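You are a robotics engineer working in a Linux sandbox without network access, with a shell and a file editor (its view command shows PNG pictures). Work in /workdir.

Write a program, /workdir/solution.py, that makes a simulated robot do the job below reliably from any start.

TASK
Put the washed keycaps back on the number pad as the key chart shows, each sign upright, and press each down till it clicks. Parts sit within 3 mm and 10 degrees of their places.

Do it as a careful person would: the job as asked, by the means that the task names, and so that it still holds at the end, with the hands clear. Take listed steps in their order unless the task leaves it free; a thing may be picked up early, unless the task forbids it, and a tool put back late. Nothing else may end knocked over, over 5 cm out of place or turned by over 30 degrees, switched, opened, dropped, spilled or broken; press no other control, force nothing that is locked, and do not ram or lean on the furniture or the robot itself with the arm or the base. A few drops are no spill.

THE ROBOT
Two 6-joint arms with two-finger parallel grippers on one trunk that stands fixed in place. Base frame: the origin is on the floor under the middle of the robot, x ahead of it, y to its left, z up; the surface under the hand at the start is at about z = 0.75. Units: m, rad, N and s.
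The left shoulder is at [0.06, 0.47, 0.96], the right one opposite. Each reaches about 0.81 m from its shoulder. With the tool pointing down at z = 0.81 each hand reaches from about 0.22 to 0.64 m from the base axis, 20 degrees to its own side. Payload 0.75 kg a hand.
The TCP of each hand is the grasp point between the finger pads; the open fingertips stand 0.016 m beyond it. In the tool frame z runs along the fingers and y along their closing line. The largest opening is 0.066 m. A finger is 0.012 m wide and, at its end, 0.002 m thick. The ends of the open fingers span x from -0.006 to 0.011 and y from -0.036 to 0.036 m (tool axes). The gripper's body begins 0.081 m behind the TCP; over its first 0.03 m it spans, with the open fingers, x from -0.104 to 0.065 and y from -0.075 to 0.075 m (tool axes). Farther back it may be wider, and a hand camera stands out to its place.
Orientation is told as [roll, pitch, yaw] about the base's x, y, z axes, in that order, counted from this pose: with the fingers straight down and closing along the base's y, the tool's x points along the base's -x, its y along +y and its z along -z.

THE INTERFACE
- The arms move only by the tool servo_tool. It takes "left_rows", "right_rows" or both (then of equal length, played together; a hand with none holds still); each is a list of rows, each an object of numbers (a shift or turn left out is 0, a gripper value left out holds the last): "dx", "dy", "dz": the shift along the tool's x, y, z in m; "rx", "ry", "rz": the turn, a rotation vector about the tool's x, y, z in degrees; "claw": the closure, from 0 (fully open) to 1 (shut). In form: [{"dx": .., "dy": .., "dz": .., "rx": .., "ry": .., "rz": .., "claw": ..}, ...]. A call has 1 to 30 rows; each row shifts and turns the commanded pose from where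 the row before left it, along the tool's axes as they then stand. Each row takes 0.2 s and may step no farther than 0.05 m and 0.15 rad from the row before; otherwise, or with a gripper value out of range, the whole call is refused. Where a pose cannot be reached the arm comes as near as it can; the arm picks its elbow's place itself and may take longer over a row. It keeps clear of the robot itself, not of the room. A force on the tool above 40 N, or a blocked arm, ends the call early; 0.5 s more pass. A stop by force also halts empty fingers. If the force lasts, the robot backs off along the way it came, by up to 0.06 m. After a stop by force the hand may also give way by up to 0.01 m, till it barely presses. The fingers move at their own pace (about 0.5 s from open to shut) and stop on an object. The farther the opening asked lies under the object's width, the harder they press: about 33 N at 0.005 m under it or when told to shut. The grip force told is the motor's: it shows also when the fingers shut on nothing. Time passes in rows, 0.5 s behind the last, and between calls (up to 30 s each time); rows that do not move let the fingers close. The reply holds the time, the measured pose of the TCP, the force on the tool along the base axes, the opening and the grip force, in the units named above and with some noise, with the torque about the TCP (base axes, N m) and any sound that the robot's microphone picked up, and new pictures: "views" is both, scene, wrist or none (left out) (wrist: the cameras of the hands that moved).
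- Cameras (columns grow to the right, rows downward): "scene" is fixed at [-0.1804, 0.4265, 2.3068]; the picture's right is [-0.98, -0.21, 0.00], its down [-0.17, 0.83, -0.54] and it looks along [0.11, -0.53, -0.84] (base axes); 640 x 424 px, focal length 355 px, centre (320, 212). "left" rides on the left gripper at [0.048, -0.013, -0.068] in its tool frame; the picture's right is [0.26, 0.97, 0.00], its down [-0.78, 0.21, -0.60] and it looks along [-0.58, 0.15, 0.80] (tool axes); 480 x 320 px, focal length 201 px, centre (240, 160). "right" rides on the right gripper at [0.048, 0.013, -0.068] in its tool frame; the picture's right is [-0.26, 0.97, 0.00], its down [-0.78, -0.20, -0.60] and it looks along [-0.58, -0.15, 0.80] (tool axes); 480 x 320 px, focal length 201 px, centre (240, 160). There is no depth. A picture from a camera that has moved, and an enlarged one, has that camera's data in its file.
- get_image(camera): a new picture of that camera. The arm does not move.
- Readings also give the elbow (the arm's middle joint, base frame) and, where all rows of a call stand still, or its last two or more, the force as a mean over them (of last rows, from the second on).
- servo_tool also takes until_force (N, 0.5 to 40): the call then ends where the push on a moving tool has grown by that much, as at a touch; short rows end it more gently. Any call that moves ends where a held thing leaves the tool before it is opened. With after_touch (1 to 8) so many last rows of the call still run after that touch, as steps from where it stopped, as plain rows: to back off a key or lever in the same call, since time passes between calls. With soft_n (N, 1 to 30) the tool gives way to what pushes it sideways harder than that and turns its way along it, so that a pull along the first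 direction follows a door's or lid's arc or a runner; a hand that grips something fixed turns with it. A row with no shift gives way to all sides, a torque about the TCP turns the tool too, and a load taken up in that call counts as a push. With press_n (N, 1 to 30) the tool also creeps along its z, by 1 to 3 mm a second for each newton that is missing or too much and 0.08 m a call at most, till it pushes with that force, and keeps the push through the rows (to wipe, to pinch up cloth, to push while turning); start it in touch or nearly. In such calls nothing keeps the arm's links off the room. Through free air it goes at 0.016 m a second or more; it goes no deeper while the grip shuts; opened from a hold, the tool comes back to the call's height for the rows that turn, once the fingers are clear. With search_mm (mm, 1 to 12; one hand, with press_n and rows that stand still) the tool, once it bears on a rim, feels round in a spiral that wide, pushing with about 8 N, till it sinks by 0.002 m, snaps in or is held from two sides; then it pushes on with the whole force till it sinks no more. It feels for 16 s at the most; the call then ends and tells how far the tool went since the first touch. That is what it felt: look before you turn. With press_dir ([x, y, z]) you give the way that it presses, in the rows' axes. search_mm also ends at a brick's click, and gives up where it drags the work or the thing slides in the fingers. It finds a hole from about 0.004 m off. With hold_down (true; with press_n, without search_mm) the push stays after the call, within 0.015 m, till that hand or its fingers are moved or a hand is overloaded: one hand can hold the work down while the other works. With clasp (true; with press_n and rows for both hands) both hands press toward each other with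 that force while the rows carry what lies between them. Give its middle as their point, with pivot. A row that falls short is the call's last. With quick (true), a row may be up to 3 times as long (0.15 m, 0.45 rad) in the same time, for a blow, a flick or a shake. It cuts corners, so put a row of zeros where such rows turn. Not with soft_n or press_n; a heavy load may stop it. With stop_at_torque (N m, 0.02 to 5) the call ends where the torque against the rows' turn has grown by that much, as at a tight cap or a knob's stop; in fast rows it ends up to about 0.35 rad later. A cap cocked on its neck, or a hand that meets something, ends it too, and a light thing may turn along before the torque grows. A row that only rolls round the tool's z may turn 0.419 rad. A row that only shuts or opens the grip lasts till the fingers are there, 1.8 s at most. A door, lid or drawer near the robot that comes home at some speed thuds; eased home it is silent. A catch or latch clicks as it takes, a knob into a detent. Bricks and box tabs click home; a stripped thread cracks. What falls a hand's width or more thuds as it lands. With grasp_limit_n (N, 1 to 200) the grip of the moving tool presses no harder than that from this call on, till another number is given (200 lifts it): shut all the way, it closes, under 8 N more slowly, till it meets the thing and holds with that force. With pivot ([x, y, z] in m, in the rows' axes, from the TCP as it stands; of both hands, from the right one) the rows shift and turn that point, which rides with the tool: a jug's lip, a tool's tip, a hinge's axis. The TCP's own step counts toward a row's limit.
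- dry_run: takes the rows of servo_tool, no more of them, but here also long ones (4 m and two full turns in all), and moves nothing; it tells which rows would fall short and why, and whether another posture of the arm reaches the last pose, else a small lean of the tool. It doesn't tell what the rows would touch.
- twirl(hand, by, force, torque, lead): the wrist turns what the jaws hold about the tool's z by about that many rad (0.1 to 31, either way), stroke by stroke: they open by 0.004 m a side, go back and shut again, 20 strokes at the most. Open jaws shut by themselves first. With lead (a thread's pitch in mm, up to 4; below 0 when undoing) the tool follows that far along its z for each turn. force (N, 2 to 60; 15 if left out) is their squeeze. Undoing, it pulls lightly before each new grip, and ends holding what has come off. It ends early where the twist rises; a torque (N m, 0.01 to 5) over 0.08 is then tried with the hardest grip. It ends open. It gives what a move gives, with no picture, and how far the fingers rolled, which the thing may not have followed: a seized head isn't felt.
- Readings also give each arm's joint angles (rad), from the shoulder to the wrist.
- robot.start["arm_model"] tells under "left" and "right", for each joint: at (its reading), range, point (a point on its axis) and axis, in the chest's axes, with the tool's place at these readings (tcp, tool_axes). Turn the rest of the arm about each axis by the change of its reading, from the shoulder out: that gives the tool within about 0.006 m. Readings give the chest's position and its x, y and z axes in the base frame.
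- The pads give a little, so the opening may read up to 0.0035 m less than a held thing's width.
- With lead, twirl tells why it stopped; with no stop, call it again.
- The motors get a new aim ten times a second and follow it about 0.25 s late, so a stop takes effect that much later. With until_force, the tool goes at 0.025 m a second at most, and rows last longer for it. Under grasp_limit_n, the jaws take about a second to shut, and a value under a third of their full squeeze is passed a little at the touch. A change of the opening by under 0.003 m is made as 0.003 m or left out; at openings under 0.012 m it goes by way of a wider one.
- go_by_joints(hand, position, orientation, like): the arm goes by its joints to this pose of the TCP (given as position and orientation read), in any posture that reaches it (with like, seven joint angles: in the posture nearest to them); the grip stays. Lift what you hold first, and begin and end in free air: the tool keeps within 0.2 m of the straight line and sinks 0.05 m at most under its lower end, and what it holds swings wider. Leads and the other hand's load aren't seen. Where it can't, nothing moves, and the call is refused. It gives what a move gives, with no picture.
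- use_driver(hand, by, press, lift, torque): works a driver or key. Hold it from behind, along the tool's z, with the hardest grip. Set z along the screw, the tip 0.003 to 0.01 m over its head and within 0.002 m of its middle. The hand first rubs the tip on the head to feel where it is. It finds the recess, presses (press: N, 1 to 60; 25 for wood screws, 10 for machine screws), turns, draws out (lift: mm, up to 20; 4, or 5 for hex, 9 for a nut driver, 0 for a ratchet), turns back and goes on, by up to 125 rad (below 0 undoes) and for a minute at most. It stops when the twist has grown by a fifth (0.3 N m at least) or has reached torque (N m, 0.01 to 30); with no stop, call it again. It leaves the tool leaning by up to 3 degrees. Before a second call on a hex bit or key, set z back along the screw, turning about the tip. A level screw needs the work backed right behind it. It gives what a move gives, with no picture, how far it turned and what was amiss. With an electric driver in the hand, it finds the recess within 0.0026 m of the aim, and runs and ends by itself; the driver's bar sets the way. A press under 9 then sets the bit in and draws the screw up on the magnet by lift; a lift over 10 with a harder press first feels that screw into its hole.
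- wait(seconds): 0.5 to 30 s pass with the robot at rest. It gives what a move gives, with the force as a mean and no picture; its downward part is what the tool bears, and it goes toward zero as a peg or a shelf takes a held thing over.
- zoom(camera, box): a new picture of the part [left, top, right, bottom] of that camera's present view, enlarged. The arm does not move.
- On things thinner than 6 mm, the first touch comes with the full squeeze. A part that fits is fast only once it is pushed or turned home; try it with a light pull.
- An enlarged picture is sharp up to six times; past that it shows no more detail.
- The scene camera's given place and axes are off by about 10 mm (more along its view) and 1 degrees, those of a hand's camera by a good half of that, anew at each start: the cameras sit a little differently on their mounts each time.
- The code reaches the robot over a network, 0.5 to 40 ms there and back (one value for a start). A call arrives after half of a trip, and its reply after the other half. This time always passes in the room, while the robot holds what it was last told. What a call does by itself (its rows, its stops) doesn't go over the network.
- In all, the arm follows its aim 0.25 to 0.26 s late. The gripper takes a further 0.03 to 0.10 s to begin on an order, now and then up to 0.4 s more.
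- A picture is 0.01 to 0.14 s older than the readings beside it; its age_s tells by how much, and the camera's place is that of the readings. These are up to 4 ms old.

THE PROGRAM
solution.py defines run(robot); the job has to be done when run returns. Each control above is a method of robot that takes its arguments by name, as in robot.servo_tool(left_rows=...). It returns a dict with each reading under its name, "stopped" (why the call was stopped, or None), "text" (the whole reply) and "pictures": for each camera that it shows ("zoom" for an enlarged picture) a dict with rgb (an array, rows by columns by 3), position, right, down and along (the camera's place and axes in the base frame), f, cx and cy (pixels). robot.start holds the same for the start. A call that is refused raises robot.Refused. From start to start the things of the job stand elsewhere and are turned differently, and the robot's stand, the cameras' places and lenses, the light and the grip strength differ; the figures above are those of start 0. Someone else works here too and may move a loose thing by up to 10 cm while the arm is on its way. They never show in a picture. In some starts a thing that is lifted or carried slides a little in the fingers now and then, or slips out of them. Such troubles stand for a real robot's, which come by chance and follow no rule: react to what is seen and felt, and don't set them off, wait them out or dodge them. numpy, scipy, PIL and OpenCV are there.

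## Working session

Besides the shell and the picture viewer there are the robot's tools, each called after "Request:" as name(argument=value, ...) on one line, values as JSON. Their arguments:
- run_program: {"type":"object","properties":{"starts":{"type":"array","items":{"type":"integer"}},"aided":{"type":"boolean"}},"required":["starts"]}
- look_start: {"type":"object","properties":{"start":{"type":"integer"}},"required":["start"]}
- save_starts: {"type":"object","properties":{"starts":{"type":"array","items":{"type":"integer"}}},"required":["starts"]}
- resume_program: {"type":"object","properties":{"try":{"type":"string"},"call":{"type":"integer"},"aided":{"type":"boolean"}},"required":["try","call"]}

Start 0 reads:
clock: 0.0
left_position: [0.2638, 0.1214, 1.0796]
left_orientation: [0.01, 0.005, -0.002]
left_ft_force: [0.5, -0.4, 0.2]
left_torque: [0.06, -0.04, 0.0]
left_gripper_width: 0.0661
left_gripper_force: 0.0
left_joint angles: [1.042, 0.164, 0.0, 1.295, 0.0, 1.693, 1.04]
left_elbow: [0.1141, 0.3771, 1.246]
right_position: [0.3253, -0.1396, 0.9937]
right_orientation: [-0.011, 0.007, 0.002]
right_ft_force: [0.1, -0.1, 0.2]
right_torque: [0.02, 0.01, 0.0]
right_gripper_width: 0.0661
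right_gripper_force: 0.1
right_joint angles: [0.895, 0.241, 0.0, 1.475, 0.0, 1.44, 0.892]
right_elbow: [0.1411, -0.369, 1.2371]
chest position: [-0.0, 0.0, 0.9601]
chest axes: [[1.0, 0.0, 0.0], [0.0, 1.0, 0.0], [0.0, 0.0, 1.0]]
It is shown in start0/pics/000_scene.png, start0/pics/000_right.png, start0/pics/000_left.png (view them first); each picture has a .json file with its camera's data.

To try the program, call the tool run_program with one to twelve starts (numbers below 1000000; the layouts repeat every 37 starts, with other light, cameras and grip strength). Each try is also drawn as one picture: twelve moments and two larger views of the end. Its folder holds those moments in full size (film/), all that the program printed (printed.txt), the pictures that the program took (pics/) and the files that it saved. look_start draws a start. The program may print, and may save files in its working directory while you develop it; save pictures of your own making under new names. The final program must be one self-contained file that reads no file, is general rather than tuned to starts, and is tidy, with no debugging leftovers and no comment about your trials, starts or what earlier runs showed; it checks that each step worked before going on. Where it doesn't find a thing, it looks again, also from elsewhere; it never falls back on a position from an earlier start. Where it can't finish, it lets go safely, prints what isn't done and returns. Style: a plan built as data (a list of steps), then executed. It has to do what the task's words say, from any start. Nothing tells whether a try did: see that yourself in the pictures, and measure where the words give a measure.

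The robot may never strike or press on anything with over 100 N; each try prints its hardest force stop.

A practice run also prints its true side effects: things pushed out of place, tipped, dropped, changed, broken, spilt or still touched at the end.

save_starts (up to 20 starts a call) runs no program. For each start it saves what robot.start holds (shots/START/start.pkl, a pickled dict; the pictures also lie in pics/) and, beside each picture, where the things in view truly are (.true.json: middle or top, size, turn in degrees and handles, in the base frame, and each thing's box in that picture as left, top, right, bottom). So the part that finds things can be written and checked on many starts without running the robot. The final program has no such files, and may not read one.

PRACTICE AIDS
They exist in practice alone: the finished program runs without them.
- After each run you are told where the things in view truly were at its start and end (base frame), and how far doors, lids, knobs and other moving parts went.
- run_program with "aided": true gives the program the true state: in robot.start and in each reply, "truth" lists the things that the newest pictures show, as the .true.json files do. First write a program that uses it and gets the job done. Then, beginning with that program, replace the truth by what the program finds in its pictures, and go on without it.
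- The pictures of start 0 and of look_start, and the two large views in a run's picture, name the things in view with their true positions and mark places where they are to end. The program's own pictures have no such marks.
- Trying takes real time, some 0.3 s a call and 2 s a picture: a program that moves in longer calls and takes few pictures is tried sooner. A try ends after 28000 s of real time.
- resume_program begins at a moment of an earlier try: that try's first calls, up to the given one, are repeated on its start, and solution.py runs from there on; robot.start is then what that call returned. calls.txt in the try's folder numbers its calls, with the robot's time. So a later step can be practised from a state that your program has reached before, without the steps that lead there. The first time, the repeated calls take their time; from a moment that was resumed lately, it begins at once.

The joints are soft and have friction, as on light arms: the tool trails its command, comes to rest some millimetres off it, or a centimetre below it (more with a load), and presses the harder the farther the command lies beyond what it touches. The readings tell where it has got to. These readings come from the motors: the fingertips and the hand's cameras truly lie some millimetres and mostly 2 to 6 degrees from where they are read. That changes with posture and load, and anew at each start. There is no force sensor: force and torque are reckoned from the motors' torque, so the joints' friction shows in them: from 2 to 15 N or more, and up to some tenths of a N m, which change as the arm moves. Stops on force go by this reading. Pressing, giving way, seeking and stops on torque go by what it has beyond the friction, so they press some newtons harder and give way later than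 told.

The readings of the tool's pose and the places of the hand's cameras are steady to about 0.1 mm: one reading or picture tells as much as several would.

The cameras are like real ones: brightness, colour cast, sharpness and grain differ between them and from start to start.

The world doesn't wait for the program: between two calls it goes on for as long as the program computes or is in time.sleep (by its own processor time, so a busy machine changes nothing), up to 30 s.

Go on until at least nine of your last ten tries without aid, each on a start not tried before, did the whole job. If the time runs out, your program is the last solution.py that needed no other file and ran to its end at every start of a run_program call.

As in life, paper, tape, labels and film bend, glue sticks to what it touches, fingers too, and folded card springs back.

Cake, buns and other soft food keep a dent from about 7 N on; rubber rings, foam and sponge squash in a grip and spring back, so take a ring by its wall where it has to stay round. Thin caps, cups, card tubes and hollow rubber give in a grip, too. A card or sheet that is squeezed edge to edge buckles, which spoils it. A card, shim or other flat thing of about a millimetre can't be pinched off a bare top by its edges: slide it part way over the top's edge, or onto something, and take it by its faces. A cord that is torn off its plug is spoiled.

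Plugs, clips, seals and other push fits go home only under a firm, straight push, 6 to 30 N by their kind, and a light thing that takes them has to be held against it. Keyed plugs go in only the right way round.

```bash
cd /workdir; ls -laR . | head -50; nproc; free -g; python3 -V; pip list 2>/dev/null
```

```text
.:
total 16
drwxr-xr-x  4 agent agent 4096 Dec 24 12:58 .
drwxr-xr-x 22 root  root  4096 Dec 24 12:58 ..
drwxr-xr-x  2 agent agent 4096 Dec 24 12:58 pics
drwxr-xr-x  3 agent agent 4096 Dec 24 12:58 start0

./pics:
total 8
drwxr-xr-x 2 agent agent 4096 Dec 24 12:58 .
drwxr-xr-x 4 agent agent 4096 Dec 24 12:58 ..

./start0:
total 12
drwxr-xr-x 3 agent agent 4096 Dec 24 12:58 .
drwxr-xr-x 4 agent agent 4096 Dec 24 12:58 ..
drwxr-xr-x 2 agent agent 4096 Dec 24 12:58 pics

./start0/pics:
total 900
drwxr-xr-x 2 agent agent   4096 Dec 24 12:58 .
drwxr-xr-x 3 agent agent   4096 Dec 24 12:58 ..
-rw-r--r-- 1 agent agent    195 Jan  1  1970 000_left.json
-rw-r--r-- 1 agent agent 235244 Jan  1  1970 000_left.png
-rw-r--r-- 1 agent agent    197 Jan  1  1970 000_right.json
-rw-r--r-- 1 agent agent 213274 Jan  1  1970 000_right.png
-rw-r--r-- 1 agent agent    200 Jan  1  1970 000_scene.json
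-rw-r--r-- 1 agent agent 443082 Jan  1  1970 000_scene.png
2
               total        used        free      shared  buff/cache   available
Mem:               3           0           3           0           0           3
Swap:              0           0           0
Python 3.13.15
```

View /workdir/start0/pics/000_scene.png

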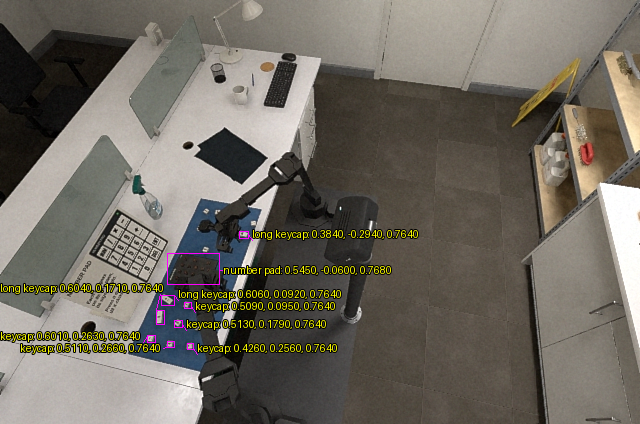

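View /workdir/start0/pics/000_right.png

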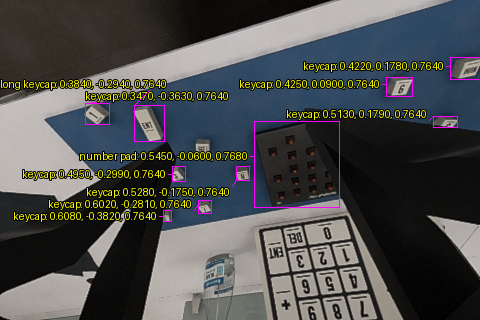

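View /workdir/start0/pics/000_left.png

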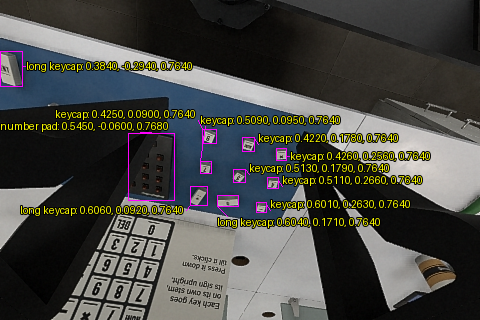

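Request:
save_starts(starts=[0,1,2,3,4,5,6,7,8,9,10,11,12,13,14,15,16,17,18,19])

```text
shots/0: start.pkl, pics/000_scene.true.json, pics/000_right.true.json, pics/000_left.true.json
shots/1: start.pkl, pics/000_scene.true.json, pics/000_right.true.json, pics/000_left.true.json
shots/2: start.pkl, pics/000_scene.true.json, pics/000_right.true.json, pics/000_left.true.json
shots/3: start.pkl, pics/000_scene.true.json, pics/000_right.true.json, pics/000_left.true.json
shots/4: start.pkl, pics/000_scene.true.json, pics/000_right.true.json, pics/000_left.true.json
shots/5: start.pkl, pics/000_scene.true.json, pics/000_right.true.json, pics/000_left.true.json
shots/6: start.pkl, pics/000_scene.true.json, pics/000_right.true.json, pics/000_left.true.json
shots/7: start.pkl, pics/000_scene.true.json, pics/000_right.true.json, pics/000_left.true.json
shots/8: start.pkl, pics/000_scene.true.json, pics/000_right.true.json, pics/000_left.true.json
shots/9: start.pkl, pics/000_scene.true.json, pics/000_right.true.json, pics/000_left.true.json
shots/10: start.pkl, pics/000_scene.true.json, pics/000_right.true.json, pics/000_left.true.json
shots/11: start.pkl, pics/000_scene.true.json, pics/000_right.true.json, pics/000_left.true.json
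shots/12: start.pkl, pics/000_scene.true.json, pics/000_right.true.json, pics/000_left.true.json
shots/13: start.pkl, pics/000_scene.true.json, pics/000_right.true.json, pics/000_left.true.json
shots/14: start.pkl, pics/000_scene.true.json, pics/000_right.true.json, pics/000_left.true.json
shots/15: start.pkl, pics/000_scene.true.json, pics/000_right.true.json, pics/000_left.true.json
shots/16: start.pkl, pics/000_scene.true.json, pics/000_right.true.json, pics/000_left.true.json
shots/17: start.pkl, pics/000_scene.true.json, pics/000_right.true.json, pics/000_left.true.json
shots/18: start.pkl, pics/000_scene.true.json, pics/000_right.true.json, pics/000_left.true.json
shots/19: start.pkl, pics/000_scene.true.json, pics/000_right.true.json, pics/000_left.true.json
```

Request:
look_start(start=1)

```text
clock: 0.0
left_position: [0.3676, 0.1998, 1.0375]
left_orientation: [0.009, 0.009, -0.002]
left_ft_force: [-0.4, -0.1, -0.8]
left_torque: [0.03, -0.01, -0.01]
left_gripper_width: 0.066
left_gripper_force: 0.0
left_joint angles: [0.721, 0.178, 0.0, 1.417, 0.0, 1.559, 0.717]
left_elbow: [0.1441, 0.3959, 1.2449]
right_position: [0.2768, -0.0864, 1.087]
right_orientation: [-0.009, 0.007, 0.0]
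right_ft_force: [0.2, 0.6, -0.3]
right_torque: [-0.01, 0.01, 0.0]
right_gripper_width: 0.066
right_gripper_force: 0.1
right_joint angles: [1.056, 0.312, 0.0, 1.058, 0.002, 1.782, 1.054]
right_elbow: [0.1332, -0.3399, 1.2271]
chest position: [-0.0001, 0.0, 0.9602]
chest axes: [[1.0, -0.0002, 0.0], [0.0002, 1.0, 0.0], [0.0, 0.0, 1.0]]
pictures: runs/002_start1/pics/000_scene.png, runs/002_start1/pics/000_right.png, runs/002_start1/pics/000_left.png
```

```bash
cd /workdir; cat start0/pics/*.json; python3 -c "
import numpy, scipy, cv2, PIL
print(numpy.__version__, scipy.__version__, cv2.__version__, PIL.__version__)
"; python3 -c "import matplotlib" ; python3 -c "import torch"; python3 -c "import sklearn"; which gcc g++ cc; fc-list | head; find / -name "*.ttf" -o -name "*.otf" 2>/dev/null | head
```

```text
{"position": [0.2163, 0.108, 1.1478], "right": [-0.2549, 0.9669, 0.0133], "down": [0.7792, 0.1973, 0.595], "along": [0.5726, 0.162, -0.8037], "f": 201.2, "cx": 240.0, "cy": 160.0, "age_s": 0.112}{"position": [0.2778, -0.1262, 1.0613], "right": [0.2536, 0.9672, -0.0112], "down": [0.7809, -0.1979, 0.5925], "along": [0.571, -0.159, -0.8054], "f": 201.2, "cx": 240.0, "cy": 160.0, "age_s": 0.1}{"position": [-0.1804, 0.4265, 2.3068], "right": [-0.9787, -0.2054, 0.0], "down": [-0.1733, 0.8259, -0.5366], "along": [0.1102, -0.5251, -0.8439], "f": 355.0, "cx": 320.0, "cy": 212.0, "age_s": 0.114}2.3.5 1.16.1 4.12.0 12.3.0
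  File "<string>", line 1, in <module>
    import matplotlib
ModuleNotFoundError: No module named 'matplotlib'
Traceback (most recent call last):
  File "<string>", line 1, in <module>
    import torch
ModuleNotFoundError: No module named 'torch'
Traceback (most recent call last):
  File "<string>", line 1, in <module>
    import sklearn
ModuleNotFoundError: No module named 'sklearn'
which: no gcc in (/usr/local/sbin:/usr/local/bin:/usr/sbin:/usr/bin:/sbin:/bin)
which: no g++ in (/usr/local/sbin:/usr/local/bin:/usr/sbin:/usr/bin:/sbin:/bin)
which: no cc in (/usr/local/sbin:/usr/local/bin:/usr/sbin:/usr/bin:/sbin:/bin)
bash: fc-list: command not found
```

```bash
cd /workdir; ls -R shots/0 runs; for f in shots/0/pics/*.true.json; do echo $f; cat $f; echo; done; python3 -c "
import pickle
d=pickle.load(open('shots/0/start.pkl','rb'))
for k,v in d.items():
    if k=='pictures':
        for c,p in v.items(): print(c,{a:(b.shape if a=='rgb' else b) for a,b in p.items()})
    else: print(k,repr(v))
"
```

```text
runs:
002_start1

runs/002_start1:
pics

runs/002_start1/pics:
000_left.json
000_left.png
000_right.json
000_right.png
000_scene.json
000_scene.png

shots/0:
pics
start.pkl

shots/0/pics:
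000_left.json
000_left.png
000_left.true.json
000_right.json
000_right.png
000_right.true.json
000_scene.json
000_scene.png
000_scene.true.json
shots/0/pics/000_left.true.json
{"time_s": 0.0, "things": [{"name": "number pad", "centre": [0.545, -0.06, 0.768], "size": [0.15, 0.196, 0.025], "yaw": -90.0, "tilt": 0, "foot_top_z": [0.756, 0.781], "box": [128, 133, 174, 200]}, {"name": "keycap", "centre": [0.422, 0.178, 0.764], "size": [0.022, 0.022, 0.016], "yaw": -92.0, "tilt": 0, "foot_top_z": [0.756, 0.772], "box": [242, 137, 254, 151]}, {"name": "keycap", "centre": [0.602, -0.281, 0.764], "size": [0.022, 0.022, 0.016], "yaw": -84.0, "tilt": 0, "foot_top_z": [0.756, 0.772]}, {"name": "keycap", "centre": [0.426, 0.256, 0.764], "size": [0.022, 0.022, 0.016], "yaw": -70.0, "tilt": 0, "foot_top_z": [0.756, 0.772], "box": [276, 148, 286, 160]}, {"name": "keycap", "centre": [0.601, 0.263, 0.764], "size": [0.022, 0.022, 0.016], "yaw": -85.0, "tilt": 0, "foot_top_z": [0.756, 0.772], "box": [256, 202, 266, 212]}, {"name": "keycap", "centre": [0.509, 0.095, 0.764], "size": [0.022, 0.022, 0.016], "yaw": -89.0, "tilt": 0, "foot_top_z": [0.756, 0.772], "box": [200, 161, 211, 173]}, {"name": "keycap", "centre": [0.528, -0.175, 0.764], "size": [0.022, 0.022, 0.016], "yaw": -92.0, "tilt": 0, "foot_top_z": [0.756, 0.772]}, {"name": "keycap", "centre": [0.425, 0.09, 0.764], "size": [0.022, 0.022, 0.016], "yaw": -100.0, "tilt": 0, "foot_top_z": [0.756, 0.772], "box": [202, 129, 216, 143]}, {"name": "long keycap", "centre": [0.606, 0.092, 0.764], "size": [0.022, 0.055, 0.016], "yaw": -108.0, "tilt": 0, "foot_top_z": [0.756, 0.772], "box": [190, 186, 207, 205]}, {"name": "keycap", "centre": [0.511, 0.266, 0.764], "size": [0.022, 0.022, 0.016], "yaw": -82.0, "tilt": 0, "foot_top_z": [0.756, 0.772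], "box": [267, 177, 278, 188]}, {"name": "keycap", "centre": [0.513, 0.179, 0.764], "size": [0.022, 0.022, 0.016], "yaw": -110.0, "tilt": 0, "foot_top_z": [0.756, 0.772], "box": [233, 169, 245, 182]}, {"name": "keycap", "centre": [0.347, -0.363, 0.764], "size": [0.022, 0.022, 0.016], "yaw": 113.0, "tilt": 0, "foot_top_z": [0.756, 0.772]}, {"name": "keycap", "centre": [0.608, -0.382, 0.764], "size": [0.022, 0.022, 0.016], "yaw": -106.0, "tilt": 0, "foot_top_z": [0.756, 0.772]}, {"name": "keycap", "centre": [0.495, -0.299, 0.764], "size": [0.022, 0.022, 0.016], "yaw": 98.0, "tilt": 0, "foot_top_z": [0.756, 0.772]}, {"name": "long keycap", "centre": [0.384, -0.294, 0.764], "size": [0.022, 0.055, 0.016], "yaw": 85.0, "tilt": 0, "foot_top_z": [0.756, 0.772], "box": [0, 51, 22, 86]}, {"name": "long keycap", "centre": [0.604, 0.171, 0.764], "size": [0.055, 0.022, 0.016], "yaw": -71.0, "tilt": 0, "foot_top_z": [0.756, 0.772], "box": [217, 195, 238, 206]}]}
shots/0/pics/000_right.true.json
{"time_s": 0.0, "things": [{"name": "number pad", "centre": [0.545, -0.06, 0.768], "size": [0.15, 0.196, 0.025], "yaw": -90.0, "tilt": 0, "foot_top_z": [0.756, 0.781], "box": [254, 121, 339, 207]}, {"name": "keycap", "centre": [0.422, 0.178, 0.764], "size": [0.022, 0.022, 0.016], "yaw": -92.0, "tilt": 0, "foot_top_z": [0.756, 0.772], "box": [450, 57, 480, 79]}, {"name": "keycap", "centre": [0.602, -0.281, 0.764], "size": [0.022, 0.022, 0.016], "yaw": -84.0, "tilt": 0, "foot_top_z": [0.756, 0.772], "box": [198, 200, 211, 213]}, {"name": "keycap", "centre": [0.426, 0.256, 0.764], "size": [0.022, 0.022, 0.016], "yaw": -70.0, "tilt": 0, "foot_top_z": [0.756, 0.772]}, {"name": "keycap", "centre": [0.601, 0.263, 0.764], "size": [0.022, 0.022, 0.016], "yaw": -85.0, "tilt": 0, "foot_top_z": [0.756, 0.772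]}, {"name": "keycap", "centre": [0.509, 0.095, 0.764], "size": [0.022, 0.022, 0.016], "yaw": -89.0, "tilt": 0, "foot_top_z": [0.756, 0.772]}, {"name": "keycap", "centre": [0.528, -0.175, 0.764], "size": [0.022, 0.022, 0.016], "yaw": -92.0, "tilt": 0, "foot_top_z": [0.756, 0.772], "box": [236, 166, 249, 180]}, {"name": "keycap", "centre": [0.425, 0.09, 0.764], "size": [0.022, 0.022, 0.016], "yaw": -100.0, "tilt": 0, "foot_top_z": [0.756, 0.772], "box": [386, 77, 412, 96]}, {"name": "long keycap", "centre": [0.606, 0.092, 0.764], "size": [0.022, 0.055, 0.016], "yaw": -108.0, "tilt": 0, "foot_top_z": [0.756, 0.772]}, {"name": "keycap", "centre": [0.511, 0.266, 0.764], "size": [0.022, 0.022, 0.016], "yaw": -82.0, "tilt": 0, "foot_top_z": [0.756, 0.772]}, {"name": "keycap", "centre": [0.513, 0.179, 0.764], "size": [0.022, 0.022, 0.016], "yaw": -110.0, "tilt": 0, "foot_top_z": [0.756, 0.772], "box": [433, 116, 457, 127]}, {"name": "keycap", "centre": [0.347, -0.363, 0.764], "size": [0.022, 0.022, 0.016], "yaw": 113.0, "tilt": 0, "foot_top_z": [0.756, 0.772], "box": [85, 103, 109, 124]}, {"name": "keycap", "centre": [0.608, -0.382, 0.764], "size": [0.022, 0.022, 0.016], "yaw": -106.0, "tilt": 0, "foot_top_z": [0.756, 0.772], "box": [163, 210, 171, 221]}, {"name": "keycap", "centre": [0.495, -0.299, 0.764], "size": [0.022, 0.022, 0.016], "yaw": 98.0, "tilt": 0, "foot_top_z": [0.756, 0.772], "box": [172, 166, 185, 181]}, {"name": "long keycap", "centre": [0.384, -0.294, 0.764], "size": [0.022, 0.055, 0.016], "yaw": 85.0, "tilt": 0, "foot_top_z": [0.756, 0.772], "box": [134, 105, 164, 141]}, {"name": "long keycap", "centre": [0.604, 0.171, 0.764], "size": [0.055, 0.022, 0.016], "yaw": -71.0, "tilt": 0, "foot_top_z": [0.756, 0.772]}]}
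shots/0/pics/000_scene.true.json
{"time_s": 0.0, "things": [{"name": "number pad", "centre": [0.545, -0.06, 0.768], "size": [0.15, 0.196, 0.025], "yaw": -90.0, "tilt": 0, "foot_top_z": [0.756, 0.781], "box": [167, 253, 219, 284]}, {"name": "keycap", "centre": [0.422, 0.178, 0.764], "size": [0.022, 0.022, 0.016], "yaw": -92.0, "tilt": 0, "foot_top_z": [0.756, 0.772]}, {"name": "keycap", "centre": [0.602, -0.281, 0.764], "size": [0.022, 0.022, 0.016], "yaw": -84.0, "tilt": 0, "foot_top_z": [0.756, 0.772]}, {"name": "keycap", "centre": [0.426, 0.256, 0.764], "size": [0.022, 0.022, 0.016], "yaw": -70.0, "tilt": 0, "foot_top_z": [0.756, 0.772], "box": [187, 343, 193, 349]}, {"name": "keycap", "centre": [0.601, 0.263, 0.764], "size": [0.022, 0.022, 0.016], "yaw": -85.0, "tilt": 0, "foot_top_z": [0.756, 0.772], "box": [147, 335, 155, 342]}, {"name": "keycap", "centre": [0.509, 0.095, 0.764], "size": [0.022, 0.022, 0.016], "yaw": -89.0, "tilt": 0, "foot_top_z": [0.756, 0.772], "box": [184, 302, 191, 308]}, {"name": "keycap", "centre": [0.528, -0.175, 0.764], "size": [0.022, 0.022, 0.016], "yaw": -92.0, "tilt": 0, "foot_top_z": [0.756, 0.772]}, {"name": "keycap", "centre": [0.425, 0.09, 0.764], "size": [0.022, 0.022, 0.016], "yaw": -100.0, "tilt": 0, "foot_top_z": [0.756, 0.772]}, {"name": "long keycap", "centre": [0.606, 0.092, 0.764], "size": [0.022, 0.055, 0.016], "yaw": -108.0, "tilt": 0, "foot_top_z": [0.756, 0.772], "box": [161, 295, 174, 305]}, {"name": "keycap", "centre": [0.511, 0.266, 0.764], "size": [0.022, 0.022, 0.016], "yaw": -82.0, "tilt": 0, "foot_top_z": [0.756, 0.772], "box": [167, 341, 174, 347]}, {"name": "keycap", "centre": [0.513, 0.179, 0.764], "size": [0.022, 0.022, 0.016], "yaw": -110.0, "tilt": 0, "foot_top_z": [0.756, 0.772], "box": [174, 320, 182, 327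]}, {"name": "keycap", "centre": [0.347, -0.363, 0.764], "size": [0.022, 0.022, 0.016], "yaw": 113.0, "tilt": 0, "foot_top_z": [0.756, 0.772]}, {"name": "keycap", "centre": [0.608, -0.382, 0.764], "size": [0.022, 0.022, 0.016], "yaw": -106.0, "tilt": 0, "foot_top_z": [0.756, 0.772]}, {"name": "keycap", "centre": [0.495, -0.299, 0.764], "size": [0.022, 0.022, 0.016], "yaw": 98.0, "tilt": 0, "foot_top_z": [0.756, 0.772]}, {"name": "long keycap", "centre": [0.384, -0.294, 0.764], "size": [0.022, 0.055, 0.016], "yaw": 85.0, "tilt": 0, "foot_top_z": [0.756, 0.772], "box": [239, 231, 248, 238]}, {"name": "long keycap", "centre": [0.604, 0.171, 0.764], "size": [0.055, 0.022, 0.016], "yaw": -71.0, "tilt": 0, "foot_top_z": [0.756, 0.772], "box": [156, 310, 164, 324]}]}
stopped None
text 'clock: 0.0\nleft_position: [0.2638, 0.1214, 1.0796]\nleft_orientation: [0.01, 0.005, -0.002]\nleft_ft_force: [0.5, -0.4, 0.2]\nleft_torque: [0.06, -0.04, 0.0]\nleft_gripper_width: 0.0661\nleft_gripper_force: 0.0\nleft_joint angles: [1.042, 0.164, 0.0, 1.295, 0.0, 1.693, 1.04]\nleft_elbow: [0.1141, 0.3771, 1.246]\nright_position: [0.3253, -0.1396, 0.9937]\nright_orientation: [-0.011, 0.007, 0.002]\nright_ft_force: [0.1, -0.1, 0.2]\nright_torque: [0.02, 0.01, 0.0]\nright_gripper_width: 0.0661\nright_gripper_force: 0.1\nright_joint angles: [0.895, 0.241, 0.0, 1.475, 0.0, 1.44, 0.892]\nright_elbow: [0.1411, -0.369, 1.2371]\nchest position: [-0.0, 0.0, 0.9601]\nchest axes: [[1.0, 0.0, 0.0], [0.0, 1.0, 0.0], [0.0, 0.0, 1.0]]'
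clock 0.0
left_position [0.2638, 0.1214, 1.0796]
left_orientation [0.01, 0.005, -0.002]
left_ft_force [0.5, -0.4, 0.2]
left_torque [0.06, -0.04, 0.0]
left_gripper_width 0.0661
left_gripper_force 0.0
left_joint angles [1.042, 0.164, 0.0, 1.295, 0.0, 1.693, 1.04]
left_elbow [0.1141, 0.3771, 1.246]
right_position [0.3253, -0.1396, 0.9937]
right_orientation [-0.011, 0.007, 0.002]
right_ft_force [0.1, -0.1, 0.2]
right_torque [0.02, 0.01, 0.0]
right_gripper_width 0.0661
right_gripper_force 0.1
right_joint angles [0.895, 0.241, 0.0, 1.475, 0.0, 1.44, 0.892]
right_elbow [0.1411, -0.369, 1.2371]
chest position [-0.0, 0.0, 0.9601]
chest axes [[1.0, 0.0, 0.0], [0.0, 1.0, 0.0], [0.0, 0.0, 1.0]]
scene {'position': array([-0.1804,  0.4265,  2.3068]), 'right': array([-0.9787, -0.2054,  0.    ]), 'down': array([-0.1733,  0.8259, -0.5366]), 'along': array([ 0.1102, -0.5251, -0.8439]), 'f': 355.0, 'cx': 320.0, 'cy': 212.0, 'age_s': 0.114, 'rgb': (424, 640, 3)}
right {'position': array([ 0.2778, -0.1262,  1.0613]), 'right': array([ 0.2536,  0.9672, -0.0112]), 'down': array([ 0.7809, -0.1979,  0.5925]), 'along': array([ 0.571 , -0.159 , -0.8054]), 'f': 201.2, 'cx': 240.0, 'cy': 160.0, 'age_s': 0.1, 'rgb': (320, 480, 3)}
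left {'position': array([0.2163, 0.108 , 1.1478]), 'right': array([-0.2549,  0.9669,  0.0133]), 'down': array([0.7792, 0.1973, 0.595 ]), 'along': array([ 0.5726,  0.162 , -0.8037]), 'f': 201.2, 'cx': 240.0, 'cy': 160.0, 'age_s': 0.112, 'rgb': (320, 480, 3)}
arm_model {'left': {'at': [1.04214, 0.16476, 0.00017, 1.29556, -0.00035, 1.69279, 1.04039], 'range': [[-3.05433, 3.05433], [-1.81514, 1.22173], [0.0, 0.0], [0.03491, 3.10669], [-3.05433, 3.05433], [-1.8326, 2.19911], [-3.05433, 3.05433]], 'point': [[0.06, 0.47, -0.048], [0.06, 0.47, 0.0], [0.06, 0.47, 0.0], [0.1145, 0.3768, 0.2862], [0.2147, 0.2051, 0.3082], [0.2649, 0.1193, 0.3192], [0.2643, 0.1204, 0.2145]], 'axis': [[0.0, 0.0, -1.0], [0.8635, 0.5044, 0.0], [0.0, 0.0, 0.0], [0.8635, 0.5044, 0.0], [-0.5013, 0.8582, -0.1101], [0.8635, 0.5044, 0.0004], [0.0056, -0.0103, 0.9999]], 'slides': [False, False, False, False, False, False, False], 'tcp': [0.2638, 0.1214, 0.1195], 'tool_axes': [[-1.0, 0.0009, 0.0048], [0.001, 0.9999, 0.0103], [-0.0048, 0.0103, -0.9999]]}, 'right': {'at': [0.895, 0.24138, 0.0, 1.4748, -0.0007, 1.4392, 0.89204], 'range': [[-3.05433, 3.05433], [-1.81514, 1.22173], [0.0, 0.0], [0.03491, 3.10669], [-3.05433, 3.05433], [-1.8326, 2.19911], [-3.05433, 3.05433]], 'point': [[0.06, -0.47, -0.0481], [0.06, -0.47, 0.0], [0.06, -0.47, 0.0], [0.141, -0.3689, 0.2771], [0.2648, -0.2145, 0.2481], [0.3267, -0.1373, 0.2336], [0.3258, -0.1385, 0.1289]], 'axis': [[0.0, 0.0, 1.0], [-0.7802, 0.6255, 0.0], [0.0, 0.0, 0.0], [-0.7802, 0.6255, 0.0], [0.6189, 0.772, -0.1449], [-0.7803, 0.6254, -0.0006], [-0.0082, -0.0112, -0.9999]], 'slides': [False, False, False, False, False, False, False], 'tcp': [0.3252, -0.1396, 0.0339], 'tool_axes': [[-1.0, -0.0023, 0.0074], [-0.0024, 0.9999, -0.0112], [-0.0074, -0.0112, -0.9999]]}}
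```

View /workdir/runs/002_start1/pics/000_scene.png

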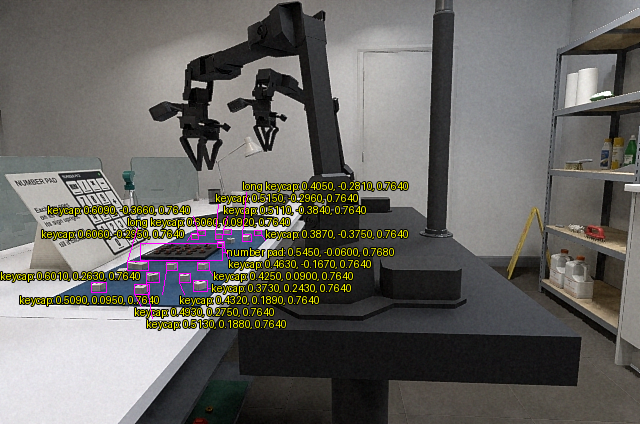

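```bash
cd /workdir; mkdir -p dev view; cat > dev/mont.py <<'E'
import pickle, numpy as np, cv2, sys
def load(s): return pickle.load(open(f'shots/{s}/start.pkl','rb'))
for cam in ['scene','left','right']:
  for part in range(2):
    ims=[]
    for s in range(part*9,part*9+9):
        im=load(s)['pictures'][cam]['rgb'][:,:,::-1].copy()
        cv2.putText(im,str(s),(5,20),0,0.7,(0,255,255),2)
        ims.append(im)
    M=np.vstack([np.hstack(ims[i*3:i*3+3]) for i in range(3)])
    cv2.imwrite(f'view/m_{cam}{part}.png',M)
E
python3 dev/mont.py
python3 - <<'E'
import json,pickle
for s in range(20):
    d=pickle.load(open(f'/workdir/shots/{s}/start.pkl','rb'))
    t=json.load(open(f'/workdir/shots/{s}/pics/000_scene.true.json'))['things']
    print(s,len(t),d['left_position'],d['right_position'],d['chest position'],d['scene']['position'],d['scene']['f'],d['left']['f'],d['right']['f'])
    for x in t:
        if 'keycap' not in x['name']: print('    ',{k:v for k,v in x.items() if k!='box'})
E
```

```text
Traceback (most recent call last):
  File "<stdin>", line 5, in <module>
KeyError: 'scene'
```

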